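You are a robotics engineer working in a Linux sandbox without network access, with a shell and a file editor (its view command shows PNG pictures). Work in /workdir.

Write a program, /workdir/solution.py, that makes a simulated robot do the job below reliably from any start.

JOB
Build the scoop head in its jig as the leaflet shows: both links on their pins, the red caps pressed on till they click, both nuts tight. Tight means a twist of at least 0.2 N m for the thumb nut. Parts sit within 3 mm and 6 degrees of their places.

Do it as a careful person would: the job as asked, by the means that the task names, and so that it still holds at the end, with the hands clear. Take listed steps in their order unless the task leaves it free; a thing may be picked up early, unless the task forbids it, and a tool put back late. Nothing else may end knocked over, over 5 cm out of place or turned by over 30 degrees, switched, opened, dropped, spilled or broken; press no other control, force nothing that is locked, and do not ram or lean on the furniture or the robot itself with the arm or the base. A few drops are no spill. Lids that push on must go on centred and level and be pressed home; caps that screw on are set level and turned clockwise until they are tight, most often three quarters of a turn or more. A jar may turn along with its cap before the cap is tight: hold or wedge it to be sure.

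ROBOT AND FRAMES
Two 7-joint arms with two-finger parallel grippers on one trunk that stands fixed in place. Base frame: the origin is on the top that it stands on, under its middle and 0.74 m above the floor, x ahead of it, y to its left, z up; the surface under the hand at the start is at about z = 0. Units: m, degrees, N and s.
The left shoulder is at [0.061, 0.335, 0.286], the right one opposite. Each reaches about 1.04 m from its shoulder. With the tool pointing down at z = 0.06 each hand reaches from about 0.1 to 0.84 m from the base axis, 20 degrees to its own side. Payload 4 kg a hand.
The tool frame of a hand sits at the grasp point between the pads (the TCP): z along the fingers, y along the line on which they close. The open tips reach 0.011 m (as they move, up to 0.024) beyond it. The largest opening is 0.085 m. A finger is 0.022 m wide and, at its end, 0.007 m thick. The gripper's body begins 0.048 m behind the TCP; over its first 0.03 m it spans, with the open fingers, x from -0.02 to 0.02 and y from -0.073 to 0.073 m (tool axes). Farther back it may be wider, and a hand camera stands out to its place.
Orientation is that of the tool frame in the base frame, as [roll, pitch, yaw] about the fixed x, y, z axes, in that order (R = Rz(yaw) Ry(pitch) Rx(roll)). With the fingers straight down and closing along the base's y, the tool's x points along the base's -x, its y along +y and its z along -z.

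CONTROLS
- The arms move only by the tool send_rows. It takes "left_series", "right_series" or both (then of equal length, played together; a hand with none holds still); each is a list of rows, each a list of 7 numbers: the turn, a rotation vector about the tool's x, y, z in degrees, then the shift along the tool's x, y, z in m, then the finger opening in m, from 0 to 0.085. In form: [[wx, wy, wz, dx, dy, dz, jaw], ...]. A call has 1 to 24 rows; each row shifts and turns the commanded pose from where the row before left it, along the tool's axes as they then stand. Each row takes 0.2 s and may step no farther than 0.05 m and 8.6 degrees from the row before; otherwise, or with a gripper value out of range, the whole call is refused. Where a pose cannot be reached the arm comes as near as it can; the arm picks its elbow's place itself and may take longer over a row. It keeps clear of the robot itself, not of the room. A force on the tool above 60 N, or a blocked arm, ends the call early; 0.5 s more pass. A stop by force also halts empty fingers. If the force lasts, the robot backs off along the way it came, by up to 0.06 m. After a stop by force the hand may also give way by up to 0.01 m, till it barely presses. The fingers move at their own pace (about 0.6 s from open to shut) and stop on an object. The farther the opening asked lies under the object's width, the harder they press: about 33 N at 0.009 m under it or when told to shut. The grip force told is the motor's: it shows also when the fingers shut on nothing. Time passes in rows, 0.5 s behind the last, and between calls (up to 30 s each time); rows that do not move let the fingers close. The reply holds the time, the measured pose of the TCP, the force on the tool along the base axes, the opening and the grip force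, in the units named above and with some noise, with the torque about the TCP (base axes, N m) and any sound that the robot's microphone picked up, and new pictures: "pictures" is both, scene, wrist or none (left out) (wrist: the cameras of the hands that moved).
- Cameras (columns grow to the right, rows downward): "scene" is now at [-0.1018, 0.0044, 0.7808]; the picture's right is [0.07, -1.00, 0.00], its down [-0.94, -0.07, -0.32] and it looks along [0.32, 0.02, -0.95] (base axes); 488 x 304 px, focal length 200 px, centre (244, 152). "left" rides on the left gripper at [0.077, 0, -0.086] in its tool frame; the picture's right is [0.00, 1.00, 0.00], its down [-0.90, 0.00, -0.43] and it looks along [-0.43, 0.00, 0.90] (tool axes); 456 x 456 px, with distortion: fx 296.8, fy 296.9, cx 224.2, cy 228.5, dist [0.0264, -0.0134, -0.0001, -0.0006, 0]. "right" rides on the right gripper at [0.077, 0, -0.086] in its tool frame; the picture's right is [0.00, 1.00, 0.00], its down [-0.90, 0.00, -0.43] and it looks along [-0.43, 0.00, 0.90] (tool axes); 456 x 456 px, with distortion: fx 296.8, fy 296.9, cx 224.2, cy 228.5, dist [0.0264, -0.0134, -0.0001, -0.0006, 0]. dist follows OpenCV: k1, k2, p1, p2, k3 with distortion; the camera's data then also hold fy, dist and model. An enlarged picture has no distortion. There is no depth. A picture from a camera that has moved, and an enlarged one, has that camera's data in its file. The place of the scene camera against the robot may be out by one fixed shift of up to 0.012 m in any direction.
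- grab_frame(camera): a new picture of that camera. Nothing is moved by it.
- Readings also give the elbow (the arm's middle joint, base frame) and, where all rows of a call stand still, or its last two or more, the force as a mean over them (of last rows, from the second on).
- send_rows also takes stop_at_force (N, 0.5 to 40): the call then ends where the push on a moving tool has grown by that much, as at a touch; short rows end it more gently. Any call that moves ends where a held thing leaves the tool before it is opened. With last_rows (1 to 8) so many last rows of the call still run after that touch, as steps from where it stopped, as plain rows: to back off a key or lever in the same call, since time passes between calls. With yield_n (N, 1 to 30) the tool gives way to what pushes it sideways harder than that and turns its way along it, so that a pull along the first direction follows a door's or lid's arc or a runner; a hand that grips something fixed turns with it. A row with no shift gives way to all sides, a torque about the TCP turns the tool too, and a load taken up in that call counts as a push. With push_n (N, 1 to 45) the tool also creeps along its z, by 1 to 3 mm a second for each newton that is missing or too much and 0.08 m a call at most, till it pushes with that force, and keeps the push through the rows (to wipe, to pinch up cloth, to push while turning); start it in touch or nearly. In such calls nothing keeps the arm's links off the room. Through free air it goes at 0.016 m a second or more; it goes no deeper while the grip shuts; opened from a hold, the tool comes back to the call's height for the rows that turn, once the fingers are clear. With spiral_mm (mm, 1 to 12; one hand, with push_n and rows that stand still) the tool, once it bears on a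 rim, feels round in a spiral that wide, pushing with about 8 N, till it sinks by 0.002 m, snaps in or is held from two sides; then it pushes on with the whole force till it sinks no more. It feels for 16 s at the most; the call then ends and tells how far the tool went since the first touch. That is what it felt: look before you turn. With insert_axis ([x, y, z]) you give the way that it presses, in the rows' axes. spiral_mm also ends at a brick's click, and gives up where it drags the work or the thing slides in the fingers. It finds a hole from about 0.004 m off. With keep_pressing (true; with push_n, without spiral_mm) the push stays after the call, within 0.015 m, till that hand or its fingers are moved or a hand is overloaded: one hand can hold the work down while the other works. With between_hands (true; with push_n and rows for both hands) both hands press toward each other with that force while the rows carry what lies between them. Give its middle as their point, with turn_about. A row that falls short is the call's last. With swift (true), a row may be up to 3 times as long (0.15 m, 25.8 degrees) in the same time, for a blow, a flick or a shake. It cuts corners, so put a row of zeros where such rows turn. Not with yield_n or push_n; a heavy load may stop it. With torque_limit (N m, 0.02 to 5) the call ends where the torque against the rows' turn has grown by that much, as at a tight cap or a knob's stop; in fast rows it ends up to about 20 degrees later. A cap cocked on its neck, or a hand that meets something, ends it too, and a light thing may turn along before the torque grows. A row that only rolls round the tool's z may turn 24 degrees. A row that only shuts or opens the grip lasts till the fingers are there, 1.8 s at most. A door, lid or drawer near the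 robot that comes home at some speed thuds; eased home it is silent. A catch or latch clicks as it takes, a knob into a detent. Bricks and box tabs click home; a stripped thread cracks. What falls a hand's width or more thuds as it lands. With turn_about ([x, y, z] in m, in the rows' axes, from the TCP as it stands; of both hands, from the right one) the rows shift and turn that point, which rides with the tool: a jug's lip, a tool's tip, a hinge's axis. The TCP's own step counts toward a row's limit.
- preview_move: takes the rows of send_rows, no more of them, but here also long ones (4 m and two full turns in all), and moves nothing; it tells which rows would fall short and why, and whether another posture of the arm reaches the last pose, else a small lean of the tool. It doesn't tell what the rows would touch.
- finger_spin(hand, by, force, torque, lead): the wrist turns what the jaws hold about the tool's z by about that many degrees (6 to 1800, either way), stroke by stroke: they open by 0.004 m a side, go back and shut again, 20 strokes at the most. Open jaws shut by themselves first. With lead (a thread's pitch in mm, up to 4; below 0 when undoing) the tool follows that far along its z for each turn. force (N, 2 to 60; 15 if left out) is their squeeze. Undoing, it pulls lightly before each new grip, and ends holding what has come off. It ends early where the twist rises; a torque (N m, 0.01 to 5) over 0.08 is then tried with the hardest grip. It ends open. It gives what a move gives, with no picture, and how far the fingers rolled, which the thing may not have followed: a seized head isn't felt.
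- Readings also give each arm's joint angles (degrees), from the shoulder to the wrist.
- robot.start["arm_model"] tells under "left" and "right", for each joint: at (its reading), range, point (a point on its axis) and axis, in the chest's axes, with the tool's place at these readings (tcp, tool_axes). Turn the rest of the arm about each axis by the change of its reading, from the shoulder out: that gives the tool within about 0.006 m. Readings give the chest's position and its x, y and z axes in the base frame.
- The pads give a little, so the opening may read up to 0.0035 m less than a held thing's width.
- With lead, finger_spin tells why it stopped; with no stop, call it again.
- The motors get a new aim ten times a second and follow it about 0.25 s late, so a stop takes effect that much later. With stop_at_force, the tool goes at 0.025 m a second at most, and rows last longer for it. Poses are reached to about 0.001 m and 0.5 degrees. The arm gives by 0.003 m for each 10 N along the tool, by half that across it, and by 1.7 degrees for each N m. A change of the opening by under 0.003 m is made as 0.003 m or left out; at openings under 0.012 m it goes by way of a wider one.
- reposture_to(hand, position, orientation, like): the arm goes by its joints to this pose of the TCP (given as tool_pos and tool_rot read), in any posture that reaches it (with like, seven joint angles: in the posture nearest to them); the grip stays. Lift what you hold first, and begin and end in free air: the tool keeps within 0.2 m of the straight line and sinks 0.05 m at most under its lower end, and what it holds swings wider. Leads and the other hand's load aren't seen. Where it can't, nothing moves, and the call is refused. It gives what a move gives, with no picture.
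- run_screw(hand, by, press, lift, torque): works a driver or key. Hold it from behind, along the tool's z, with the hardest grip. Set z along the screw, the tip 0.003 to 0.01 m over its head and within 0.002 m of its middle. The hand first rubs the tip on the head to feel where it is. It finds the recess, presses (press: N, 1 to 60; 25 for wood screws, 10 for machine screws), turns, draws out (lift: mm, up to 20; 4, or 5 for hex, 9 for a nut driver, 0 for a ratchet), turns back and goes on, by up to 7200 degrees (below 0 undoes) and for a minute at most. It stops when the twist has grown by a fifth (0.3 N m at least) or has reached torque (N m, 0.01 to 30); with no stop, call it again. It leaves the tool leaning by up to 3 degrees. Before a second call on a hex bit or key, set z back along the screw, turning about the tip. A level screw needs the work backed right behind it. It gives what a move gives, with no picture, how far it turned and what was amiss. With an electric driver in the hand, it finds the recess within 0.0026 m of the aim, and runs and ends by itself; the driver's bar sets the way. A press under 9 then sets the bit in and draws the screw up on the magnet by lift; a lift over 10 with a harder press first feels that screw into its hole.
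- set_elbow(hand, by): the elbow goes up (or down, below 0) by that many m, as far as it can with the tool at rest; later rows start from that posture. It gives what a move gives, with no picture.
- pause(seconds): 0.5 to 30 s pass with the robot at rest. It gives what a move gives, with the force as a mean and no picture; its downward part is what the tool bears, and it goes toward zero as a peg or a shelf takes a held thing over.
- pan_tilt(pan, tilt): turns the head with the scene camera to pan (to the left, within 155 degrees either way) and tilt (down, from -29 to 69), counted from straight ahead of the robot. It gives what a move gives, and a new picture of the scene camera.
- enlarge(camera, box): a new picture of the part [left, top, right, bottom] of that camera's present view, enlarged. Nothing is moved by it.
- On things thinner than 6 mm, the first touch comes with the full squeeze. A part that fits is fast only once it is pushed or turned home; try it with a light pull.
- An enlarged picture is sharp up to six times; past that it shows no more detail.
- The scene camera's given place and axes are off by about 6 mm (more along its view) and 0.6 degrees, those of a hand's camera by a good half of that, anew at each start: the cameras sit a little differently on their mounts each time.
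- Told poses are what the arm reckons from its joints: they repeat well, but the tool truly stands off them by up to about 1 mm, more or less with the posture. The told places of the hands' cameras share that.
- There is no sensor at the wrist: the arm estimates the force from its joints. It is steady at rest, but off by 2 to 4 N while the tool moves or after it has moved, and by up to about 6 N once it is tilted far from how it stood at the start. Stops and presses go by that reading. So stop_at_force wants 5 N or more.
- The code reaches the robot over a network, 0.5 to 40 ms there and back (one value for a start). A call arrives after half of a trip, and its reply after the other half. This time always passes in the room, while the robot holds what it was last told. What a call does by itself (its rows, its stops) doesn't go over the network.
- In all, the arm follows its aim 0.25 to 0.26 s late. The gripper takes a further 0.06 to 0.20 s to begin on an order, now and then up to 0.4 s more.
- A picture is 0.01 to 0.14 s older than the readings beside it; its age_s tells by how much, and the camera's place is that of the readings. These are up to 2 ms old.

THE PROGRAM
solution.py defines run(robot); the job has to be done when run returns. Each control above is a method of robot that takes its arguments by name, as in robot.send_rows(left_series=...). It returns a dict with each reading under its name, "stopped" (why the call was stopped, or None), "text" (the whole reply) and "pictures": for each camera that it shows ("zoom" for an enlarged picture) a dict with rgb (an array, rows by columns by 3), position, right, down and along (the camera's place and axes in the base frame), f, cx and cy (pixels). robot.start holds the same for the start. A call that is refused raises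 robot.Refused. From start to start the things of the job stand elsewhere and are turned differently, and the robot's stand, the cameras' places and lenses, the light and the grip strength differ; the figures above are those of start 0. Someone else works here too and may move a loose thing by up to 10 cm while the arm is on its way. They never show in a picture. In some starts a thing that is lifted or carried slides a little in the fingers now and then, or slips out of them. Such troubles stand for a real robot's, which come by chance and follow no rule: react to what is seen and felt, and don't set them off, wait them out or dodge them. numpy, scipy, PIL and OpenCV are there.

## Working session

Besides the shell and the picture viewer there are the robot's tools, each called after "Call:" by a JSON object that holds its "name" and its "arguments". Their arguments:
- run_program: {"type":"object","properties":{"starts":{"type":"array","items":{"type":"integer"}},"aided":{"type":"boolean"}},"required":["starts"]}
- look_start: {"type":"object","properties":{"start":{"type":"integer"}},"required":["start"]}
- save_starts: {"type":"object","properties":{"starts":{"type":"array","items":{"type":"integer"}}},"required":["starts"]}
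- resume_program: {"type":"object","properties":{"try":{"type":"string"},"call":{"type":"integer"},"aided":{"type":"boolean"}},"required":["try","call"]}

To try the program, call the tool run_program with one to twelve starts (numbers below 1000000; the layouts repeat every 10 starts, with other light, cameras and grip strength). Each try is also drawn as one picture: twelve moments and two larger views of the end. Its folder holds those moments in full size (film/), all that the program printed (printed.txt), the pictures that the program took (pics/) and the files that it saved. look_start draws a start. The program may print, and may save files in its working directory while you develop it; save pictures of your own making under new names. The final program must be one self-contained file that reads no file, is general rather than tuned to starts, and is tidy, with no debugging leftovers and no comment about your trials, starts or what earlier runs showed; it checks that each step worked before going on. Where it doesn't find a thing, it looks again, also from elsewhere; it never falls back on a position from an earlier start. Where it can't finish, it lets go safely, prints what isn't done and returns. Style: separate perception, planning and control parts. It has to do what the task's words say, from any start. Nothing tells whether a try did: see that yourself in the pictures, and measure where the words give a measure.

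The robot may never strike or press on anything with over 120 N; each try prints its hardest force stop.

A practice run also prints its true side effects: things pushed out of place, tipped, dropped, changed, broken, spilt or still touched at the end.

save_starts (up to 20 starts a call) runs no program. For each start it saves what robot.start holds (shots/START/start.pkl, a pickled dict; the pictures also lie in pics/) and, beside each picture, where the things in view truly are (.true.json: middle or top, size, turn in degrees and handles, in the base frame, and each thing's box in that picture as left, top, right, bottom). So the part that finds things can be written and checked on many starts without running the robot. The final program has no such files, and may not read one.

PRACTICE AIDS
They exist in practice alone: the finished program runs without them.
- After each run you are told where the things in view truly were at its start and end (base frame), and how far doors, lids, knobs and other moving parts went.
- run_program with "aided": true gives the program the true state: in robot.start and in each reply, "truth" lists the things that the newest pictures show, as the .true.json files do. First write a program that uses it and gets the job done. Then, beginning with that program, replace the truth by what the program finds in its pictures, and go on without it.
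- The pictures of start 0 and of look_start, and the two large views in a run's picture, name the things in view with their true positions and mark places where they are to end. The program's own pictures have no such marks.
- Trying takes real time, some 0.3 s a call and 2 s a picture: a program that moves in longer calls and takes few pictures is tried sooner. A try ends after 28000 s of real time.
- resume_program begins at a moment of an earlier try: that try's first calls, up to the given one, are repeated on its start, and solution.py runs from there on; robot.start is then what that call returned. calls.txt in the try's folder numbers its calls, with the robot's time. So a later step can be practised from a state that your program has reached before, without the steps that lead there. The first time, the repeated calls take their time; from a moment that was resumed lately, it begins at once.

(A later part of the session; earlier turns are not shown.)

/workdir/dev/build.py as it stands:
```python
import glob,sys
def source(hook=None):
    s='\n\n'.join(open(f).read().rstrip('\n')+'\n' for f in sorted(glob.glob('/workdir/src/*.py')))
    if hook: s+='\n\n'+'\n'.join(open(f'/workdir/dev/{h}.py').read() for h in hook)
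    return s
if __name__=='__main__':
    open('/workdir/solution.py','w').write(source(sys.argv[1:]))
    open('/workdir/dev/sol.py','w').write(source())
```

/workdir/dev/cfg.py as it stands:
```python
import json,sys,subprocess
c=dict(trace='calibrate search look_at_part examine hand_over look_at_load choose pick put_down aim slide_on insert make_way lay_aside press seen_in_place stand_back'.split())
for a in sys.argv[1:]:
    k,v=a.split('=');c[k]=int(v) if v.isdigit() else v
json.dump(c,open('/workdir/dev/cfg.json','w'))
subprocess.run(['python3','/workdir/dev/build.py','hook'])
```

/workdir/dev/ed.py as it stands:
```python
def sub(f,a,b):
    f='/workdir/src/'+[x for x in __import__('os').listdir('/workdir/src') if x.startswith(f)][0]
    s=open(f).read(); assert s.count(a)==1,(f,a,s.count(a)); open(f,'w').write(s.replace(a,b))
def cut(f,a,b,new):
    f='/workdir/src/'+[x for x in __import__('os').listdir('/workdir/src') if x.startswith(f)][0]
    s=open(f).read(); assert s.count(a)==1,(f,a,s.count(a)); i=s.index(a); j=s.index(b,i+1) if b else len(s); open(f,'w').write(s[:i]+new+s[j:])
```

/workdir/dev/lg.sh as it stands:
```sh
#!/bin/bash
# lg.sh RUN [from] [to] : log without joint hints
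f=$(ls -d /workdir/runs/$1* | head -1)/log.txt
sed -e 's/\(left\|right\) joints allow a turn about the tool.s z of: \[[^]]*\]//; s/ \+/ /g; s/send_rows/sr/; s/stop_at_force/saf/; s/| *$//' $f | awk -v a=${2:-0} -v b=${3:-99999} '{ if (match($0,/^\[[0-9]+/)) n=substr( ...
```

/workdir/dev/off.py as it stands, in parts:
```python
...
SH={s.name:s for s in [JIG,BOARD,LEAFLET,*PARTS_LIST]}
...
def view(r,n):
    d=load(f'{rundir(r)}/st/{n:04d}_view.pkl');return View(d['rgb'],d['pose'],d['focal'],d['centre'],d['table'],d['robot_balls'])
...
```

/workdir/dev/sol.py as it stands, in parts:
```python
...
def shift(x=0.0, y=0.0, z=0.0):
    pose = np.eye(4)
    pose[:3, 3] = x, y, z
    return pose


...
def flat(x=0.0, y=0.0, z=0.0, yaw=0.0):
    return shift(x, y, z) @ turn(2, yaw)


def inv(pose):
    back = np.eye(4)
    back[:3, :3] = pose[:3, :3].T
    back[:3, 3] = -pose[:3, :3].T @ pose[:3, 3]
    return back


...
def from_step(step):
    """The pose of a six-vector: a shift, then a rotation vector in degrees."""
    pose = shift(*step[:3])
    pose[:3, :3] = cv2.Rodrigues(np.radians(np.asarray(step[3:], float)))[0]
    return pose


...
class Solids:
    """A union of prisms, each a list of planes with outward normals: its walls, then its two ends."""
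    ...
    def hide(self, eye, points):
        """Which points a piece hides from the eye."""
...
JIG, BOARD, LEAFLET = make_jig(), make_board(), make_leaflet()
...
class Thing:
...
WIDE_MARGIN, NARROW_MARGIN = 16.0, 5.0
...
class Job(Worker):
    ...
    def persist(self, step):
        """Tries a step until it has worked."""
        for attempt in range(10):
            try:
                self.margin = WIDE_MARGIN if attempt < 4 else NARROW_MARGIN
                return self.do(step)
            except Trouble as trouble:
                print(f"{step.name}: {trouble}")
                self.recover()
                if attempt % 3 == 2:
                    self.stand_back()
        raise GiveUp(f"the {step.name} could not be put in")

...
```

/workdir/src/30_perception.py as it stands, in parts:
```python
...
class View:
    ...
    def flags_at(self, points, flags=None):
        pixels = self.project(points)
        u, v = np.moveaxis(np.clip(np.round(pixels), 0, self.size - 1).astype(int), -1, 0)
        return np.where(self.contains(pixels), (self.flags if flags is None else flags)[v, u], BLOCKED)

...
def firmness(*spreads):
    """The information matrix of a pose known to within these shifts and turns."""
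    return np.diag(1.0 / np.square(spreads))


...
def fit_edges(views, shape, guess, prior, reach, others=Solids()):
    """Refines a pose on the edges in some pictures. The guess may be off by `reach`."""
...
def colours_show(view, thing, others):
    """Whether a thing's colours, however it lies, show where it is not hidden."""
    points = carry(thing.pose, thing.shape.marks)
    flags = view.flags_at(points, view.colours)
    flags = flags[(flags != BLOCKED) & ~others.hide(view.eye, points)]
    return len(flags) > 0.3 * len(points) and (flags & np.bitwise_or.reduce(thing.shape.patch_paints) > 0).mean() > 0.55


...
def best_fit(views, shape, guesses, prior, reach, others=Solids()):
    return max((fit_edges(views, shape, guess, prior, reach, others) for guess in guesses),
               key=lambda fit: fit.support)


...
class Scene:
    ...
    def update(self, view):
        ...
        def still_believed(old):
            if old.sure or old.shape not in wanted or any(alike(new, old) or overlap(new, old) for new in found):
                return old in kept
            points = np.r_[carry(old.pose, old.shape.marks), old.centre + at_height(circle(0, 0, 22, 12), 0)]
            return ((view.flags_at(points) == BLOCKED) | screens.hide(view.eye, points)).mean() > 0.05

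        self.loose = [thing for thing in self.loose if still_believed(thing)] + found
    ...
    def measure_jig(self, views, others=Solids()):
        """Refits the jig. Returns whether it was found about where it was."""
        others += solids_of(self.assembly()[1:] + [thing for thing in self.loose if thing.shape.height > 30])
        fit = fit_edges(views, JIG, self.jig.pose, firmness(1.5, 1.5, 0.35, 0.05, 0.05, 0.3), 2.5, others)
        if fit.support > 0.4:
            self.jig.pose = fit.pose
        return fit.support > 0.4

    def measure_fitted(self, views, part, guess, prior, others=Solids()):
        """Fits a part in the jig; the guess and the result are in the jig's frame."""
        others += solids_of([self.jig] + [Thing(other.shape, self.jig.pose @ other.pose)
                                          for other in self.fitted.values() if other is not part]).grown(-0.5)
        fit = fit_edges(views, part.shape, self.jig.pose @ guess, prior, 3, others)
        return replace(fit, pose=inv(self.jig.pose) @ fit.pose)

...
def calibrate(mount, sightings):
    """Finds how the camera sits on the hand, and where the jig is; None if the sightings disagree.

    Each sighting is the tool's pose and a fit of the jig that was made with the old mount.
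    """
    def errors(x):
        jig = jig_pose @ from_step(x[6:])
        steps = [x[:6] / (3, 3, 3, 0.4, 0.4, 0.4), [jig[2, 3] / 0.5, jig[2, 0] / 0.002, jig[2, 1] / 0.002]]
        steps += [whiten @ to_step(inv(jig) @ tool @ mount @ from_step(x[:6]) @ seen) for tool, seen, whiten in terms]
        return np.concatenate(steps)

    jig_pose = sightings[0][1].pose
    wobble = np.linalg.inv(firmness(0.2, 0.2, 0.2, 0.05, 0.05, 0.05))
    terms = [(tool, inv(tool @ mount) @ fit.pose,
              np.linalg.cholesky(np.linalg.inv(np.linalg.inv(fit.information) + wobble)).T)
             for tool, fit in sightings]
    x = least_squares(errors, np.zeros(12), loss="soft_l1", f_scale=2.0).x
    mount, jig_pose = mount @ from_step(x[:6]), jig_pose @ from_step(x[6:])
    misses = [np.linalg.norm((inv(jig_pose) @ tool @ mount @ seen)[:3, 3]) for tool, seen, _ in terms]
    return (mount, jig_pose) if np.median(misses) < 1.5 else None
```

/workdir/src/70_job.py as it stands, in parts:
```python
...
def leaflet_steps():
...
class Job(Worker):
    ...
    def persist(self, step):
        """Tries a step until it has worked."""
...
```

```bash
cd /workdir; W=260 dev/lg.sh 031_start69 1200 1330 | grep -v '^\[[0-9]* [0-9]*s t=[0-9]*\]   \. ' | cut -c1-260 | head -60; ls runs/031_start69/ov | grep -E '^12[0-9][0-9]' | head -30
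```

```text
[1200 2113s t=1271] . sr r 1 [207. 97.6 138. ] [-179.8 0.1 69.6] w 11.5 F [ 0.4 -0.6 -0.7] 
[1201 2114s t=1272] . sr r 3 [207.4 98.1 107.7] [-179.9 0.1 69.6] w 11.5 F [ 0.6 -1.2 -0.2] 
[1201 2114s t=1272] slide_on right right link (207.0,97.8,87.2 yaw 69.4 lean 179.9)
[1202 2119s t=1274] . sr r 8 {'saf': 8} [207.5 98.7 95.7] [-179.9 -0.3 69.5] w 11.5 F [ 1.1 -0.5 0.5] | stopped in row 7 (right hand): the force on the tool changed by as much as was asked; the commanded pose now lies on the row's line, as far along as the too
[1203 2121s t=1275] . sr r 2 {'push_n': 6} [207.7 98.3 95.7] [-180. -0.3 69.6] w 11.5 F [-1.5 -1.2 5.4] 
[1204 2123s t=1276] . sr r 2 {'push_n': 6} [207.5 98.5 95.6] [179.8 -0.4 69.5] w 11.5 F [ 0.8 -2.8 6.8] 
[1205 2126s t=1277] . sr r 2 {'push_n': 6} [207.2 98.9 95.6] [179.8 -0.4 69.4] w 11.5 F [ 2. -1.6 5. ] 
[1206 2128s t=1278] . sr r 2 {'push_n': 6} [207.3 98.7 95.5] [179.9 -0.6 69.6] w 11.5 F [ 0.5 -0.1 6.2] 
[1207 2130s t=1279] . sr r 2 {'push_n': 6} [207.3 98.9 95.6] [179.9 -0.4 69.5] w 11.5 F [-0.9 -3.4 7.8] 
[1208 2132s t=1280] . sr r 2 {'push_n': 6} [207.5 98.9 95.7] [-179.9 -0.2 69.6] w 11.5 F [-3.2 -1.9 5.7] 
[1209 2134s t=1281] . sr r 2 {'push_n': 6} [207.9 97.9 95.5] [-180. -0.5 69.6] w 11.5 F [-0.7 1. 4.2] 
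[1210 2137s t=1282] . sr r 2 {'push_n': 6} [207.7 97.7 95.4] [179.8 -0.7 69.5] w 11.5 F [1.3 0.7 5.9] 
[1211 2139s t=1283] . sr r 2 {'push_n': 6} [206.1 98.8 95.4] [179.7 -0.5 69.4] w 11.5 F [ 2.1 -2. 7.5] 
[1212 2141s t=1284] . sr r 2 {'push_n': 6} [206.2 99.4 95.6] [179.8 -0.2 69.5] w 11.5 F [ 1. -2.8 6.4] 
[1213 2143s t=1285] . sr r 2 {'push_n': 6} [206.6 99.5 95.6] [-180. -0.1 69.7] w 11.5 F [-2.9 -2.7 6.5] 
[1214 2145s t=1286] . sr r 2 {'push_n': 6} [208.1 98.5 95.7] [-179.9 -0.1 69.6] w 11.5 F [-4.2 -1.6 4.6] 
[1215 2148s t=1286] . sr r 2 {'push_n': 6} [209.1 95.7 93.4] [179.9 0.1 69.5] w 11.5 F [-1.4 1.2 -0.3] 
[1216 2152s t=1288] . sr r 4 {'saf': 12} [209.3 95.9 87.6] [179.9 0. 69.5] w 11.5 F [-2.2 -2. 8.7] 
[1217 2155s t=1290] . sr r 1 [209.2 95.9 87.7] [179.9 0.1 69.5] w 17.3 F [-0.7 -0.1 -0.1] 
[1218 2156s t=1291] . sr r 4 [209.4 95. 100.8] [179.9 0. 69.5] w 17.3 F [ 0.6 -0.5 -0.8] 
[1219 2157s t=1292] . sr r 2 [209.9 95.4 135.4] [179.9 0. 69.5] w 17.3 F [ 1.5 -0.8 0.2] 
[1219 2157s t=1292] seen_in_place right right link
[1220 2158s t=1293] . sr r 2 [188.9 50.9 147.1] [179.9 -0.1 69.5] w 17.3 F [-0.5 -0.5 -1.5] 
[1221 2159s t=1294] . pause r {'seconds': 0.5} [188.9 51.3 146.7] [179.9 0.1 69.5] w 17.3 F [-0.3 -0.3 -1.6] 
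[1222 2160s t=1294] fit jig [1222] (227.0,75.0,0.3 yaw -90.0 lean 0.1) d [ 0.3 -0.08 0.04 0. 0. -0.09] sup 0.9
[1222 2160s t=1294] fit left jaw [1222] (240.6,75.3,22.4 yaw -87.2 lean 0.0) d [ 0.03 -0.02 0.01 0. 0. 0.14] sup 0.81
[1222 2160s t=1294] fit right jaw [1222] (213.4,74.6,22.1 yaw -90.7 lean 0.0) d [ 0.03 -0.01 0.01 0. 0. 1.66] sup 0.42
[1222 2160s t=1294] fit slider [1222] (228.0,119.9,52.4 yaw -89.5 lean 0.1) d [-0.61 1.2 0.01 -0. 0. -0.45] sup 0.43
[1222 2160s t=1294] fit link [1222] (202.9,86.1,61.3 yaw -109.6 lean 0.1) d [ 0.64 0.47 0.06 -0. 0. 1.04] sup 0.3
[1223 2162s t=1296] . sr r 7 [214.8 53.9 147. ] [-180. 0. 119.4] w 17.3 F [ 0.7 -1. 0.3] 
[1224 2163s t=1297] . pause r {'seconds': 0.5} [214.9 53.8 147. ] [-180. 0. 119.2] w 17.3 F [ 0.7 -1.1 0.2] 
[1225 2164s t=1297] fit jig [1225] (226.9,75.0,0.1 yaw -90.0 lean 0.1) d [-0.08 -0.13 -0.15 0. -0. -0.09] sup 0.88
[1225 2164s t=1297] fit left jaw [1225] (240.5,75.3,22.3 yaw -87.1 lean 0.0) d [ 0.06 -0.02 0.03 0. 0. 0.21] sup 0.84
[1225 2164s t=1297] fit right jaw [1225] (213.2,74.7,22.0 yaw -91.8 lean 0.0) d [ 0.01 0.01 0.01 -0. 0. 0.62] sup 0.29
[1225 2164s t=1297] fit slider [1225] (227.5,118.4,52.3 yaw -89.6 lean 0.1) d [ 0.98 0.78 0.02 -0. 0. -0.42] sup 0.41
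[1225 2164s t=1297] fit link [1225] (203.2,86.1,61.5 yaw -109.5 lean 0.0) d [ 0.56 0.91 0.33 -0.02 -0.03 1.2 ] sup 0.3
[1226 2168s t=1300] . sr r 13 [170.3 68.2 146.5] [-179.7 0. 19.6] w 17.3 F [ 1.1 -1.6 -1.3] 
[1227 2169s t=1301] . pause r {'seconds': 0.5} [170.2 68.3 146.6] [-179.7 -0.1 19.8] w 17.3 F [ 1.1 -1.8 -1.3] 
[1228 2170s t=1301] fit jig [1228] (227.1,75.4,0.4 yaw -89.9 lean 0.1) d [-0.4 0.18 0.25 0. 0.01 0.12] sup 0.85
[1228 2170s t=1301] fit left jaw [1228] (240.6,75.7,22.5 yaw -87.1 lean 0.1) d [-0. -0.02 -0. 0. 0. -0.09] sup 0.93
[1228 2170s t=1301] fit right jaw [1228] (213.4,75.1,22.2 yaw -91.1 lean 0.1) d [ 0.03 -0.01 0.01 0. 0. 1.21] sup 0.3
[1228 2170s t=1301] fit slider [1228] (227.4,119.6,52.5 yaw -89.1 lean 0.1) d [ 0.09 0.58 -0. -0. 0. -0.1 ] sup 0.4
[1228 2170s t=1301] fit link [1228] (205.1,85.5,61.4 yaw -110.5 lean 0.1) d [ 0.86 2.82 0.06 -0.04 -0.03 0.05] sup 0.84
[1228 2170s t=1301] seen_in_place -> False 12.6s
[1229 2172s t=1303] . sr r 7 [209.6 96.7 136.6] [179.6 0.2 69.4] w 17.3 F [-0.7 -0.1 -1.2] 
[1229 2172s t=1303] press right right link 
[1230 2173s t=1304] . sr r 1 [209.6 96.5 136.5] [179.6 0.2 69.3] w 0.0 F [-0.8 -0.3 -1.2] 
[1231 2179s t=1308] . sr r 16 {'saf': 12} [209.5 96.3 94. ] [179.6 0. 69.3] w 0.0 F [ 0.1 -3.3 7.7] 
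[1231 2179s t=1308] press -> 0.49486110026859365 6.7s
[1232 2181s t=1309] . sr r 2 [209.1 95.6 97.5] [179.6 0.2 69.3] w 0.0 F [ 1.3 -0.7 -2.1] 
[1233 2182s t=1310] . sr r 2 [210. 96. 137.3] [179.6 0.1 69.3] w 0.0 F [-0.7 -1.3 -0.8] 
[1233 2182s t=1310] === STEP left cap
[1233 2182s t=1310] search jig
[1233 2182s t=1310] search cap
[1233 2182s t=1310] choose (19.6,36.6,70.0 yaw 0.0 lean 0.0)
[1233 2183s t=1310] choose -> right cap at (429.6,-208.6,-0.5 yaw -0.0 lean 0.0) grasp (429.6,-208.6,26.8 yaw -0.0 lean 180.0) open 26.0 merit 38 direct True onward False rest 0 goal (263.6,55.8,70.4 yaw -74.9 lean 0.1) 0.5s
[1233 2183s t=1310] calibrate right
[1233 2183s t=1310] look_at_part right 
[1234 2186s t=1313] . sr r 10 [ 412.6 -211. 134.6] [-179.8 0.4 0.1] w 0.0 F [ 0.5 -1.6 -0.5] 
[1235 2187s t=1314] . pause r {'seconds': 0.5} [ 412.7 -210.9 134.3] [180. 0.4 0.2] w 0.0 F [ 0.6 -1.9 -0.5] 
1222_jig.png
1222_left_jaw.png
1222_link.png
1222_right_jaw.png
1222_slider.png
1225_jig.png
1225_left_jaw.png
1225_link.png
1225_right_jaw.png
1225_slider.png
1228_jig.png
1228_left_jaw.png
1228_link.png
1228_right_jaw.png
1228_slider.png
1236_scene.png
1237_cap.png
1242_cap.png
1253_cap.png
1253_jig.png
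1253_left_jaw.png
1253_right_jaw.png
1253_slider.png
1264_cap.png
1264_jig.png
1264_left_jaw.png
1264_right_jaw.png
1264_slider.png
1267_scene.png
1268_cap.png
```

```bash
cd /workdir; grep -l '"tilt": 51' shots/*/pics/*scene*.true.json; grep -n "update" runs/031_start69/log.txt | tail -22 | cut -c1-260
```

```text
shots/13/pics/000_scene.true.json
shots/23/pics/000_scene.true.json
1867:[1327 2327s t=1416]   update 0.0 s board 233,-298,-0; nut -89,-176,23; board 234,502,-0; nut 226,351,1
1872:[1331 2330s t=1418]   update 0.0 s board 233,-298,-0; nut -89,-176,23; board 234,502,-0; nut 225,351,1
1876:[1335 2336s t=1422]   update 0.0 s board 233,-298,-0; nut -89,-176,23; board 234,503,-0; nut 227,350,1
1885:[1344 2354s t=1438]   update 0.0 s board 233,-298,-0; nut -89,-176,23; board 233,500,1; nut 227,351,-1
1950:[1386 2678s t=1680]   update 0.0 s board 233,-298,-0; board 233,500,1
1955:[1390 2681s t=1682]   update 0.0 s board 233,-298,-0; board 233,500,1
1967:[1398 2701s t=1702]   update 0.0 s board 233,500,1; board 232,-299,-0
1977:[1406 2719s t=1722]   update 0.0 s board 233,500,1; board 232,-299,-0
1983:[1412 2730s t=1732]   update 0.1 s board 233,500,1; board 232,-299,-0; nut 620,539,20
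1990:[1415 2737s t=1737]   update 0.0 s board 233,500,1; board 232,-299,-0
1995:[1419 2741s t=1739]   update 0.0 s board 233,500,1; board 232,-299,-0
1999:[1423 2747s t=1744]   update 0.0 s board 233,500,1; board 232,-299,-0
2006:[1430 2759s t=1754]   update 0.0 s board 233,500,1; board 232,-299,-0
2011:[1435 2771s t=1764]   update 0.0 s board 233,500,1; board 232,-299,-0
2024:[1444 2792s t=1781]   update 0.0 s board 233,500,1; board 232,-299,-0
2028:[1448 2801s t=1789]   update 0.1 s board 232,-299,-0; board 234,501,-0; nut 114,725,20
2036:[1452 2815s t=1800]   update 0.0 s board 232,-299,-0; board 251,506,0
2041:[1456 2818s t=1802]   update 0.0 s board 232,-299,-0; board 235,507,2
2064:[1468 2837s t=1823]   update 0.0 s board 232,-299,-0; board 235,507,2
2070:[1474 2847s t=1833]   update 0.0 s board 232,-299,-0; board 236,499,0
2077:[1481 2859s t=1844]   update 0.0 s board 236,499,0; board 231,-296,1; nut 319,-357,1
2084:[1484 2863s t=1848]   update 0.1 s board 236,499,0; board 233,-298,-1; nut 310,-346,8
```

View /workdir/runs/031_start69/ov/1236_scene.png

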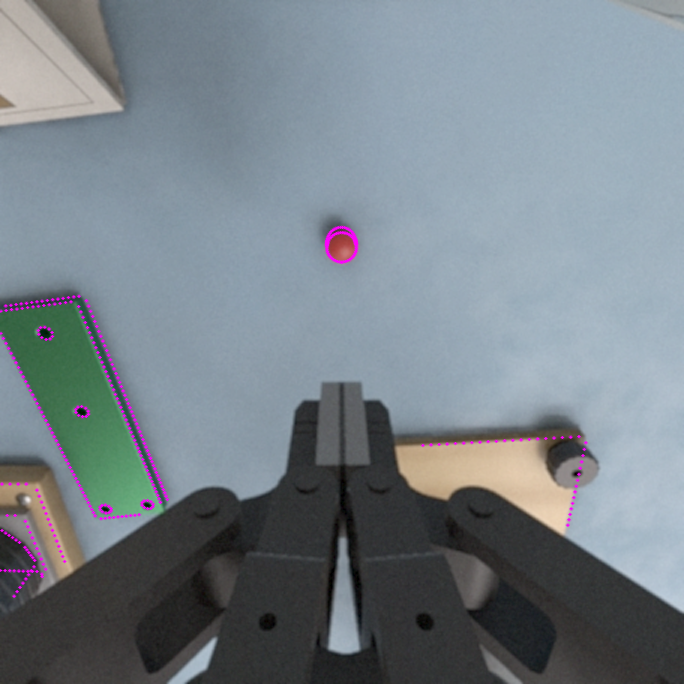

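```bash
cd /workdir/dev; cat > _e.py <<'E'
from ed import *
cut('30','        fit = fit_edges(views, JIG, self.jig.pose, firmness(1.5','    def measure_fitted','''        fit = fit_edges(views, JIG, self.jig.pose, firmness(1.5, 1.5, 0.35, 0.05, 0.05, 0.3), 2.5, others)
        if fit.support < 0.8:
            guesses = [self.jig.pose @ flat(0, y, 0, yaw) for y, yaw in ((0, 0), (2, 0), (-2, 0), (0, 1.3), (0, -1.3))]
            wider = best_fit(views, JIG, guesses, firmness(3, 3, 0.6, 0.1, 0.1, 0.8), 5, others)
            fit = wider if wider.support > fit.support + 0.05 else fit
        if fit.support > 0.6:
            self.jig.pose = fit.pose
        return fit.support > 0.6

''')
sub('30','''    mount, jig_pose = mount @ from_step(x[:6]), jig_pose @ from_step(x[6:])
    misses = [np.linalg.norm((inv(jig_pose) @ tool @ mount @ seen)[:3, 3]) for tool, seen, _ in terms]
    return (mount, jig_pose) if np.median(misses) < 1.5 else None''','''    true_mount, jig_pose = mount @ from_step(x[:6]), jig_pose @ from_step(x[6:])
    misses = [np.linalg.norm((inv(jig_pose) @ tool @ true_mount @ seen)[:3, 3]) for tool, seen, _ in terms]
    if max(misses) < 2:
        return true_mount, jig_pose
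    worst = np.argmax(misses)
    return calibrate(mount, sightings[:worst] + sightings[worst + 1:]) if len(sightings) > 2 else None''')
sub('30','''            return ((view.flags_at(points) == BLOCKED) | screens.hide(view.eye, points)).mean() > 0.05
''','''            hidden = (view.flags_at(points) == BLOCKED) | screens.hide(view.eye, points)
            return hidden.mean() > 0.05 or not old.toppled and colours_show(view, old, screens)
''')
sub('70','''        for attempt in range(10):
            try:
                self.margin = WIDE_MARGIN if attempt < 4 else NARROW_MARGIN''','''        for attempt in range(14):
            try:
                self.margin = WIDE_MARGIN if attempt < 5 else NARROW_MARGIN''')
E
python3 _e.py; python3 build.py; grep -n "calib " ../runs/031_start66/log.txt | cut -c1-400; grep -n "best_fit jig" ../runs/031_start66/log.txt | head -12 | cut -c1-200; cat off.py
```

```text
23:[30 50s t=23]   calib [-2.4   0.72  3.97  0.39 -0.17 -0.22] (319.5,-210.4,-0.4 yaw -45.2 lean 0.1) [array([-0.02, -0.15, -0.33,  0.  , -0.02,  0.02]), array([-0.13,  0.31,  0.42,  0.15,  0.15, -0.01]), array([ 0.36, -0.17,  0.41, -0.26, -0.27, -0.09]), array([ 0.06, -0.03, -0.39, -0.01,  0.13,  0.03])]
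93:[78 162s t=100]   calib [ 4.01 -0.25 -3.77 -0.16  0.13  0.01] (318.6,-210.5,0.6 yaw -45.0 lean 0.0) [array([-0.04,  0.02, -0.21,  0.09,  0.05, -0.07]), array([-0.  , -0.23,  0.05, -0.06, -0.02,  0.03]), array([ 0.13,  0.47, -0.41,  0.02, -0.05,  0.02]), array([ 0.08, -0.05,  0.69,  0.05,  0.01,  0.02])]
1824:[1377 2421s t=1592]   calib [ 0.75  0.34  0.01  0.05 -0.08 -0.2 ] (319.8,-210.3,-0.1 yaw -45.0 lean 0.0) [array([ 0.09, -0.21, -0.5 ,  0.02, -0.  , -0.01]), array([-0.25,  0.18,  0.32,  0.14,  0.07, -0.04]), array([ 0.27, -0.1 ,  0.32, -0.21, -0.11, -0.14]), array([-0.  ,  0.17, -0.52, -0.16,  0.17,  0.25])]
12:[20 27s t=7]     best_fit jig [20] (315.4,-210.8,2.3 yaw -45.4 lean 0.5) d [-2.45  0.38  2.32 -0.02  0.48 -0.57] sup 0.91
15:[23 34s t=12]     best_fit jig [23] (321.7,-212.9,3.6 yaw -45.3 lean 0.3) d [ 5.95  2.98  1.32 -0.27 -0.39  0.09] sup 0.96
19:[27 43s t=19]     best_fit jig [27] (323.4,-210.6,3.4 yaw -45.5 lean 0.6) d [-0.46  2.86 -0.19  0.06 -0.69 -0.21] sup 0.89
22:[30 50s t=23]     best_fit jig [30] (316.9,-206.7,1.4 yaw -45.2 lean 0.6) d [-7.36 -1.95 -1.96  0.68  0.94  0.38] sup 0.94
81:[67 133s t=78]     best_fit jig [67] (321.8,-214.0,-3.0 yaw -45.1 lean 0.1) d [ 0.39  0.15 -3.05 -0.08  0.02 -0.28] sup 0.95
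85:[71 140s t=85]     best_fit jig [71] (323.2,-211.7,-2.7 yaw -45.0 lean 0.2) d [-0.67  2.52  0.32  0.01 -0.19  0.18] sup 0.86
89:[75 156s t=96]     best_fit jig [75] (322.3,-206.7,-3.2 yaw -45.0 lean 0.2) d [-4.13  2.97 -0.48  0.27  0.06 -0.  ] sup 0.9
92:[78 161s t=100]     best_fit jig [78] (315.4,-207.1,-2.2 yaw -45.0 lean 0.3) d [-4.66 -5.18  1.04  0.04  0.25 -0.08] sup 0.92
1814:[1368 2405s t=1578]     best_fit jig [1368] (319.8,-210.7,-0.7 yaw -45.2 lean 0.1) d [ 2.11  0.72 -0.7  -0.04  0.06  1.52] sup 0.94
1817:[1371 2410s t=1583]     best_fit jig [1371] (319.7,-210.0,0.2 yaw -45.1 lean 0.1) d [-0.57  0.41  0.86  0.06 -0.12  0.03] sup 0.9
1820:[1374 2416s t=1587]     best_fit jig [1374] (319.6,-210.7,0.2 yaw -45.3 lean 0.3) d [ 0.46 -0.53  0.03 -0.23 -0.1  -0.16] sup 0.84
1823:[1377 2421s t=1592]     best_fit jig [1377] (319.9,-210.4,-0.7 yaw -44.8 lean 0.3) d [-0.04  0.36 -0.94  0.15  0.46  0.48] sup 0.91
"""offline helpers"""
import pickle,sys,time,numpy as np,cv2
sys.path.insert(0,'/workdir/dev')
from sol import *
np.set_printoptions(precision=1,suppress=True,linewidth=200,legacy='1.25')
def tool_of(r,h):
    T=shift(*np.array(r[h+'_tool_pos'])*1000);T[:3,:3]=Rotation.from_euler('xyz',r[h+'_tool_rot'],degrees=True).as_matrix();return T
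def cam_of(p):
    T=shift(*np.array(p['position'])*1000);U,_,V=np.linalg.svd(np.array([p['right'],p['down'],p['along']]).T);T[:3,:3]=U@V;return T
ARMS={h:ArmModel(h,(60,y,286)) for h,y in(('left',330),('right',-330))}
def robot_balls(st):
    b=[MAST]
    for h,a in ARMS.items():
        T=tool_of(st,h);b+=[a.column,a.limb_balls(T,np.array(st[h+'_elbow'])*1000),carry_balls(T,hand_balls(st[h+'_width']*1000))]
    return np.concatenate(b)
def mosaic(s):
    st,t=pickle.load(open(f'/workdir/runs/011_start{s}/tiles.pkl','rb'))
    im=np.vstack([np.hstack([z['rgb'] for z in t[4*r:4*r+4]]) for r in range(4)])
    return st,View(im,cam_of(t[0]),t[0]['f'],(t[0]['cx']-.5,t[0]['cy']-.5),table_colour(im),robot_balls(st)+(0,0,0,8))
PAL=[(BLUE,(60,90,140)),(NEUTRAL,(130,130,130)),(WOOD,(170,130,80)),(PALE,(230,230,230)),(DARK,(20,20,20)),(GREEN,(0,200,0)),(ORANGE,(255,120,0)),(RED,(255,0,0)),(YELLOW,(255,255,0)),(BLOCKED,(90,0,90))]
def flagpic(v):
    o=np.zeros(v.rgb.shape,np.uint8);o[:]=(0,255,255)
    for f,c in PAL:o[v.flags&f>0]=c
    return o
def draw(v,things,im=None,k=1,col=(255,0,255),label=True):
    if im is None:
        im=cv2.resize(v.rgb,None,fx=k,fy=k,interpolation=cv2.INTER_CUBIC);im=(255*(im/255.)**.7).astype(np.uint8)
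    for t in things:
        eye=carry(inv(t.pose),v.eye);e=t.shape.edges_from(eye);e=e[~t.shape.solids.grown(-.15).hide(eye,e[:,:3])]
        for u in v.project(carry(t.pose,e[:,:3])):
            if abs(u).max()<4000: cv2.circle(im,(int(((u[0]+.5)*k-.5)*16),int(((u[1]+.5)*k-.5)*16)),16,col,-1,cv2.LINE_AA,4)
        u=v.project(t.centre)*k
        if label and abs(u).max()<4000: cv2.putText(im,t.shape.name,(int(u[0])+12,int(u[1])-12),0,.5,(255,255,0),1)
    return im
def sheet(ims,out='/workdir/pics/a.png',c=2,w=None):
    ims=[cv2.resize(i,(w,int(w*i.shape[0]/i.shape[1])),interpolation=cv2.INTER_AREA) if w else i for i in ims]
    H=max(i.shape[0] for i in ims);W=max(i.shape[1] for i in ims)
    ims=[np.pad(i,((0,H-i.shape[0]),(0,W-i.shape[1]),(0,0))) for i in ims]
    while len(ims)%c: ims.append(ims[0]*0)
    cv2.imwrite(out,np.vstack([np.hstack(ims[i:i+c]) for i in range(0,len(ims),c)])[...,::-1])
import sol,glob,os
SH={s.name:s for s in [JIG,BOARD,LEAFLET,*PARTS_LIST]}
def load(path):
    class U(pickle.Unpickler):
        def persistent_load(s,p): return SH[p[1]] if p[0]=='shape' else None if p[0]=='robot' else getattr(sol,p[1])
    return U(open(path,'rb')).load()
def rundir(r): return sorted(glob.glob(f'/workdir/runs/{r}*'))[0]
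def view(r,n):
    d=load(f'{rundir(r)}/st/{n:04d}_view.pkl');return View(d['rgb'],d['pose'],d['focal'],d['centre'],d['table'],d['robot_balls'])
def desc(p): return f'({p[0,3]:.1f},{p[1,3]:.1f},{p[2,3]:.1f} yaw {yaw_of(p):.1f} lean {lean_of(p):.1f})'
def crop(v,p,half,size=400,gamma=.7):
    p=np.array(p,float);u=v.project(p);s=v.scale(p)*half;k=size/2/s
    im=cv2.warpAffine(v.rgb,np.array([[k,0,size/2-u[0]*k],[0,k,size/2-u[1]*k]]),(size,size),flags=cv2.INTER_CUBIC)
    return (255*(im/255.)**gamma).astype(np.uint8)
def views_of(r): return [int(os.path.basename(f)[:4]) for f in sorted(glob.glob(rundir(r)+'/st/*_view.pkl'))]
def seen_in(r,p,first=0,last=9999,least=0):
    out=[]
    for n in views_of(r):
        if first<=n<=last:
            v=view(r,n);p=np.array(p,float)
            if v.contains(v.project(p),15) and v.scale(p)>least and not balls_hide(v.robot_balls,v.eye,p[None])[0]: out.append((n,v))
    return out
def tag(im,t): return cv2.putText(np.ascontiguousarray(im),str(t),(4,16),0,.55,(0,255,0),1)
```

```bash
cd /workdir/dev; cat > _t.py <<'E'
from off import *
import re,collections
C=collections.Counter()
for run in sorted(glob.glob('/workdir/runs/029_*')+glob.glob('/workdir/runs/031_*')):
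    r=os.path.basename(run); prev=[]; hist=[]
    L=[l for l in open(run+'/log.txt') if '  update ' in l]
    U=[]
    for l in L:
        n=int(l[1:].split()[0]); items=[(m[0].strip(),np.array(list(map(float,m[1:])))) for m in re.findall(r'([a-z ]+) (-?\d+),(-?\d+),(-?\d+)',l.split(' s ',1)[1])]
        U.append((n,items))
    picks=[(int(l[1:].split()[0]),l.split('choose -> ')[1]) for l in open(run+'/log.txt') if 'choose -> ' in l]
    for (n0,a),(n,b) in zip(U,U[1:]):
        for name,p in a:
            if name=='board' or any(k==name and math.dist(p[:2],q[:2])<25 for k,q in b): continue
            if name not in('nut','cap','bush'): continue
            pk=[m for m,t in picks if name in t.split(' at ')[0] and math.dist(p[:2],list(map(float,t.split('(')[1].split(',')[:2])))<15]
            if any(n0-12<=m<=n for m in pk): continue
            try: v=view(r,n)
            except Exception: continue
            show=colours_show(v,Thing(SH[name],shift(*p)),Solids())
            real=bool(pk)
            C[name,'top' if p[2]>10 else 'up',show,real]+=1
            if show and p[2]<10: print(r,n,name,p,'real' if real else '')
print(C)
E
timeout 550 python3 _t.py
```

```text
029_start53 188 nut [ 147. -183.    0.] real
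029_start53 522 nut [ 147. -183.    0.] real
029_start54 273 nut [311. 267.   8.] real
029_start54 297 nut [ 138. -379.    0.] real
029_start55 40 nut [ 277. -612.    7.] 
029_start55 151 nut [ 707. -413.    8.] 
029_start59 260 nut [227. 351.  -0.] real
031_start60 289 nut [386. 401.   1.] real
031_start60 521 nut [377.   8.   0.] real
031_start61 284 nut [291.  48.   1.] real
031_start63 522 nut [ 151. -174.    8.] 
031_start65 236 nut [389. 142.   7.] real
031_start67 472 nut [ 62. 182.   1.] real
031_start69 1236 nut [ 310. -346.    8.] real
Counter({('nut', 'top', False, False): 24, ('nut', 'up', True, True): 11, ('nut', 'up', False, False): 10, ('nut', 'top', True, False): 8, ('cap', 'up', False, False): 7, ('nut', 'top', False, True): 4, ('cap', 'up', False, True): 4, ('nut', 'up', True, False): 3, ('bush', 'up', False, False): 3, ('bush', 'up', False, True): 2, ('nut', 'up', False, True): 2, ('cap', 'top', False, False): 1, ('nut', 'top', True, True): 1, ('bush', 'top', False, False): 1})
```

```bash
cd /workdir/dev; timeout 550 python3 dry.py same 0 > o.txt 2>&1; cut -c1-300 o.txt
```

```text
0 0 0 OK  sim 366 cpu 6 staged 0.0 narrow 0 ho 0   
1 1 0 OK  sim 448 cpu 18 staged 3.0 narrow 0 ho 0   
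2 2 0 OK  sim 427 cpu 17 staged 2.0 narrow 0 ho 0   
4 4 0 OK  sim 399 cpu 16 staged 2.0 narrow 0 ho 0   
3 3 0 OK  sim 439 cpu 24 staged 3.0 narrow 0 ho 0   
6 6 0 OK  sim 410 cpu 15 staged 1.0 narrow 0 ho 0   
5 5 0 OK  sim 508 cpu 28 staged 5.0 narrow 0 ho 0   
8 8 0 OK  sim 403 cpu 17 staged 2.5 narrow 0 ho 0   
7 7 0 OK  sim 471 cpu 29 staged 3.0 narrow 0 ho 0   
9 9 0 OK  sim 437 cpu 15 staged 2.0 narrow 0 ho 0   
10 of 10
```

```bash
cd /workdir; grep -n 'STEP\|!!' runs/031_start69/log.txt | cut -c1-140 | head -30; ls runs/031_start69/st | grep 'job\|held' | head -20; W=220 dev/lg.sh 031_start69 238 262 | cut -c1-220; head -3 runs/031_start69/calls.txt
```

```text
3:[16 18s t=0] === STEP left jaw
69:[62 121s t=68] === STEP right jaw
121:[92 171s t=101] === STEP front bush
192:[140 275s t=172] === STEP back bush
282:[197 394s t=246] === STEP slider
349:[241 480s t=297] === STEP left link
515:[366 715s t=420]   !! Trouble the left link did not go on
530:[377 733s t=437] === STEP left link
658:[475 905s t=526]   !! Trouble the left link did not go on
673:[486 927s t=542] === STEP left link
803:[586 1126s t=634]   !! Trouble the left link did not go on
827:[601 1164s t=658] === STEP left link
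957:[701 1350s t=753]   !! Trouble the left link did not go on
974:[714 1375s t=773] === STEP left link
1105:[815 1555s t=865]   !! Trouble the left link did not go on
1122:[828 1583s t=886] === STEP left link
1253:[929 1708s t=985]   !! Trouble the left link did not go on
1278:[945 1731s t=1013] === STEP left link
1297:[954 1740s t=1023]   !! Trouble the link does not lie as it did
1300:[956 1741s t=1026] === STEP left link
1433:[1059 1863s t=1118]   !! Trouble the left link did not go on
1449:[1071 1892s t=1137] === STEP left link
1572:[1154 2041s t=1219] === STEP right link
1698:[1233 2182s t=1310] === STEP left cap
1753:[1264 2241s t=1345] === STEP right cap
1808:[1295 2283s t=1378] === STEP cover
1857:[1323 2321s t=1410] === STEP front nut
1933:[1377 2656s t=1658] === STEP back nut
1957:[1391 2682s t=1682]   !! Trouble the nut is not where it seemed to be
1958:[1391 2682s t=1682] === STEP back nut
0016_job_left_jaw.pkl
0045_held_left_jaw.pkl
0052_fit_held_left_jaw.pkl
0062_job_right_jaw.pkl
0075_held_right_jaw.pkl
0079_fit_held_right_jaw.pkl
0092_job_front_bush.pkl
0125_held_front_bush.pkl
0130_fit_held_bush.pkl
0140_job_back_bush.pkl
0158_fit_held_bush.pkl
0183_held_back_bush.pkl
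0187_fit_held_bush.pkl
0197_job_slider.pkl
0212_held_slider.pkl
0218_fit_held_slider.pkl
0241_job_left_link.pkl
0261_fit_held_link.pkl
0280_held_left_link.pkl
0284_fit_held_link.pkl
[238 476s t=295] . sr l 3 [227.1 175.8 135.3] [-179.9 0.1 90.1] w 32.8 F [ 0.5 -0.1 -1.2] 
[238 476s t=295] seen_in_place left slider
[239 477s t=296] . sr l 1 [232.8 138.1 140.3] [-179.8 -0.1 90.1] w 32.8 F [ 0.3 0.6 -0.2] 
[240 478s t=297] . pause r {'seconds': 0.5} [ 434.9 -465.6 341.6] [-179.8 -0.2 -110. ] w 17.5 F [-0.1 -0.9 0. ] 
[241 480s t=297] fit jig [241] (227.5,74.5,0.1 yaw -89.9 lean 0.1) d [ 1.32 -0.05 -0. 0. 0. 0.01] sup 0.91
[241 480s t=297] fit left jaw [241] (241.8,74.4,21.6 yaw -89.1 lean 0.1) d [ 0.09 0. 0.11 0. -0. 0.27] sup 0.93
[241 480s t=297] fit right jaw [241] (213.4,74.3,21.6 yaw -90.0 lean 0.1) d [ 0.11 -0.01 0.12 0. -0. -0.11] sup 0.96
[241 480s t=297] fit slider [241] (227.2,121.6,52.1 yaw -89.7 lean 0.1) d [-2.03 -0.28 -0. 0. 0. 0.23] sup 0.76
[241 480s t=297] fit slider [241] (227.1,121.7,52.0 yaw -89.7 lean 0.1) d [-0.06 -0.05 -0.03 0.01 0.05 -0.03] sup 0.74
[241 480s t=297] seen_in_place -> True 3.7s
[241 480s t=297] === STEP left link
[241 480s t=297] search jig
[241 480s t=297] search link
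[241 480s t=297] choose (-12.8,24.3,61.0 yaw 20.1 lean 0.0)
[241 481s t=297] choose -> left link at (176.0,-298.1,16.1 yaw 93.7 lean 0.1) grasp (175.2,-284.8,44.1 yaw 93.7 lean 165.0) open 23.4 merit 5 direct False onward False rest 0 goal (216.3,-107.4,0.0 yaw 120.0 lean 0.0) 0.
[241 481s t=297] calibrate left
[241 481s t=297] look_at_part left 
[242 485s t=301] . sr l 11 [ 180.9 -273.1 158.3] [-179.9 14.7 93.7] w 32.8 F [ 0.1 -0.3 0. ] 
[243 486s t=302] . pause r {'seconds': 0.5} [ 434.9 -465.6 341.7] [-179.8 -0.2 -110. ] w 17.5 F [ 0.1 -0.9 0. ] 
[244 487s t=302] update 0.1 s cover 327,-63,-0; cap 430,-209,-1; nut 292,-61,25; cap 326,336,-2; link 180,483,15; nut 226,351,0; board 235,501,0; board 233,-298,-0; link 176,-302,15; nut 310,-346,8
[245 489s t=302] fit_loose link [245] (176.2,-302.1,15.2 yaw 94.1 lean 0.0) d [0.03 0.09 0.22 0.07 0.17 0.02] sup 0.99
[245 489s t=302] choose (-12.8,24.3,61.0 yaw 20.1 lean 0.0) left
[245 490s t=302] choose -> left link at (176.2,-302.1,15.2 yaw 94.1 lean 0.0) grasp (175.2,-288.8,43.2 yaw 94.1 lean 165.0) open 23.4 merit 2 direct False onward False rest 0 goal (136.4,-67.1,0.0 yaw 150.0 lean 0.0) 1.0
[245 490s t=302] pick left 
[246 492s t=304] . sr l 1 [ 175.3 -289.3 138. ] [-179.8 15. 94.2] w 23.5 F [-0.1 0.3 0. ] 
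[247 494s t=306] . sr l 4 [ 175.1 -289. 59.3] [-179.8 14.9 94.2] w 23.5 F [0.5 0.6 0.3] 
[248 495s t=306] . pause r {'seconds': 0.5} [ 434.9 -465.6 341.6] [-179.9 -0.2 -110. ] w 17.5 F [ 0. -1.1 0. ] 
[249 497s t=306] fit_loose link [249] (175.9,-302.3,15.0 yaw 94.1 lean 0.0) d [-0.19 0.34 -0.12 0. -0. 0.02] sup 0.95
[249 497s t=306] fit_loose link [249, 245] (176.1,-302.3,15.0 yaw 94.1 lean 0.0) d [ 0.03 -0.24 -0.06 0. 0.01 -0.02] sup 0.88
[250 498s t=307] . sr l 1 [ 175.3 -288.4 58.4] [-179.8 14.9 94.2] w 23.5 F [ 0.9 -0.3 0.6] 
[251 499s t=308] . sr l 1 [ 175.4 -288.8 59.8] [-179.8 15. 94.2] w 23.5 F [ 0.8 -0.5 -0.2] 
[252 500s t=309] . sr l 1 [ 175.4 -289. 58.7] [-179.8 14.9 94.2] w 23.5 F [0.3 0.5 0.9] 
[253 501s t=310] . sr l 4 {'saf': 8} [ 175.1 -288.9 42.7] [-179.8 14.9 94.2] w 23.5 F [1.5 0.2 0.7] 
[254 503s t=311] . sr l 1 [ 174.9 -288.9 43.2] [179.8 15.2 94.2] w 11.5 F [ 1.1 -0.1 -0.5] 
[255 505s t=312] . sr l 3 [ 175.1 -288.4 51.3] [179.8 15.2 94.2] w 11.5 F [-0.3 -1. -1.5] 
[256 508s t=314] . sr l 6 [ 175. -289.3 140.7] [179.8 15.2 94.1] w 11.5 F [ 1. -0.3 -0.9] 
[256 508s t=314] put_down left (136.4,-67.1,0.0 yaw 150.0 lean 0.0)
[257 513s t=317] . sr l 10 [ 168.6 -179.3 140.2] [179.9 5.9 31.9] w 11.5 F [ 0. -1.4 0.5] 
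[258 518s t=319] . sr l 10 [148.1 -73.8 139.6] [179.8 15.1 -29.9] w 11.5 F [ 0.4 -0.2 0. ] 
[259 520s t=320] . pause r {'seconds': 0.5} [ 434.9 -465.6 341.6] [-179.8 -0.2 -110. ] w 17.5 F [ 0. -0.9 -0.1] 
[260 522s t=320] look_at_load left
[261 524s t=320] fit_held link [261] (136.3,-67.3,111.5 yaw 150.4 lean 0.4) d [ 0.23 0.03 -0.26 -0.07 0.25 0.22] sup 0.93
[261 524s t=320] update 0.0 s cover 327,-63,-0; cap 430,-209,-1; nut 292,-61,25; cap 326,336,-2; link 180,483,15; nut 226,351,0; board 235,501,0; board 233,-298,-0; nut 310,-346,8
[262 527s t=322] . sr l 5 [148.3 -73.2 53. ] [-179.8 15.4 -30.2] w 11.5 F [ 0. -0.5 1.9] 
1 0.0 s enlarge
2 0.1 s enlarge
3 0.1 s enlarge
```

```bash
cd /workdir; grep -n "last_hold" dev/src_029/70_job.py | head -3; cat > dev/x1.py <<'E'
job.holds={'slider':job.last_hold}
for st in leaflet_steps()[5:8]: job.persist(st)
E
sed -i "s/press seen_in_place stand_back/press seen_in_place stand_back close_up push_forward/" dev/cfg.py; python3 dev/cfg.py resume=/workdir/runs/031_start69/st/0241_job_left_link.pkl exec=/workdir/dev/x1.py; ls runs | tail -3
```

```text
399:        self.last_hold = None       # the hand that put the last part in, and where it let go
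492:        self.last_hold = hand, hand.tool.copy()
514:        scene, (hand, pose) = self.scene, self.last_hold
031_start67
031_start68
031_start69
```

Call:
{"name": "resume_program", "arguments": {"try": "031_start69", "call": 241}}

```text
start 69: the program ran to its end; ended at 485 s after 149 calls; force stops 0; side effects: none; picture: runs/032_start69/film.png
truly, at the start (base frame, m): scoop jaw middle [0.37, 0.183, 0.029], turned 21.0 degrees; scoop jaw middle [0.112, 0.115, 0.029], turned -170.0 degrees; link middle [0.176, -0.302, 0.019], turned -86.0 degrees; slider middle [0.436, 0.428, 0.009], turned -35.0 degrees; cover plate middle [0.33, -0.065, 0.004], turned -82.0 degrees; pin cap middle [0.325, 0.335, 0.007], turned 81.0 degrees; thumb nut middle [0.226, 0.35, 0.009], turned -146.0 degrees; pin cap middle [0.435, -0.212, 0.007], turned -172.0 degrees; thumb nut middle [0.309, -0.346, 0.017], turned -69.0 degrees; scoop leaflet middle [0.565, 0.1, 0.133], turned -84.0 degrees; insulating tape middle [0.622, 0.545, 0.01], turned -90.0 degrees; parts board middle [0.234, 0.502, 0.009], turned -79.0 degrees
truly, at the end (base frame, m): scoop jaw middle [0.204, 0.033, 0.051], turned 0.0 degrees; bush middle [0.227, 0.199, 0.062], turned -9.0 degrees; link middle [0.203, 0.087, 0.066], turned -110.0 degrees; scoop jaw middle [0.251, 0.033, 0.051], turned 0.0 degrees; bush middle [0.227, 0.15, 0.062], turned -176.0 degrees; link middle [0.251, 0.086, 0.066], turned 110.0 degrees; slider middle [0.227, 0.17, 0.061], turned 0.0 degrees; cover plate middle [0.33, -0.065, 0.004], turned -82.0 degrees; pin cap middle [0.325, 0.335, 0.007], turned 81.0 degrees; thumb nut middle [0.226, 0.35, 0.009], turned -146.0 degrees; pin cap middle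 [0.263, 0.054, 0.078], turned -141.0 degrees; thumb nut middle [0.309, -0.346, 0.017], turned -69.0 degrees; scoop leaflet middle [0.565, 0.1, 0.133], turned -84.0 degrees; parts board middle [0.234, 0.502, 0.009], turned -79.0 degrees; parts board middle [0.233, -0.298, 0.009], turned -86.0 degrees; insulating tape middle [0.622, 0.545, 0.01], turned -90.0 degrees
calls 390 real 681 sim 484.5
```

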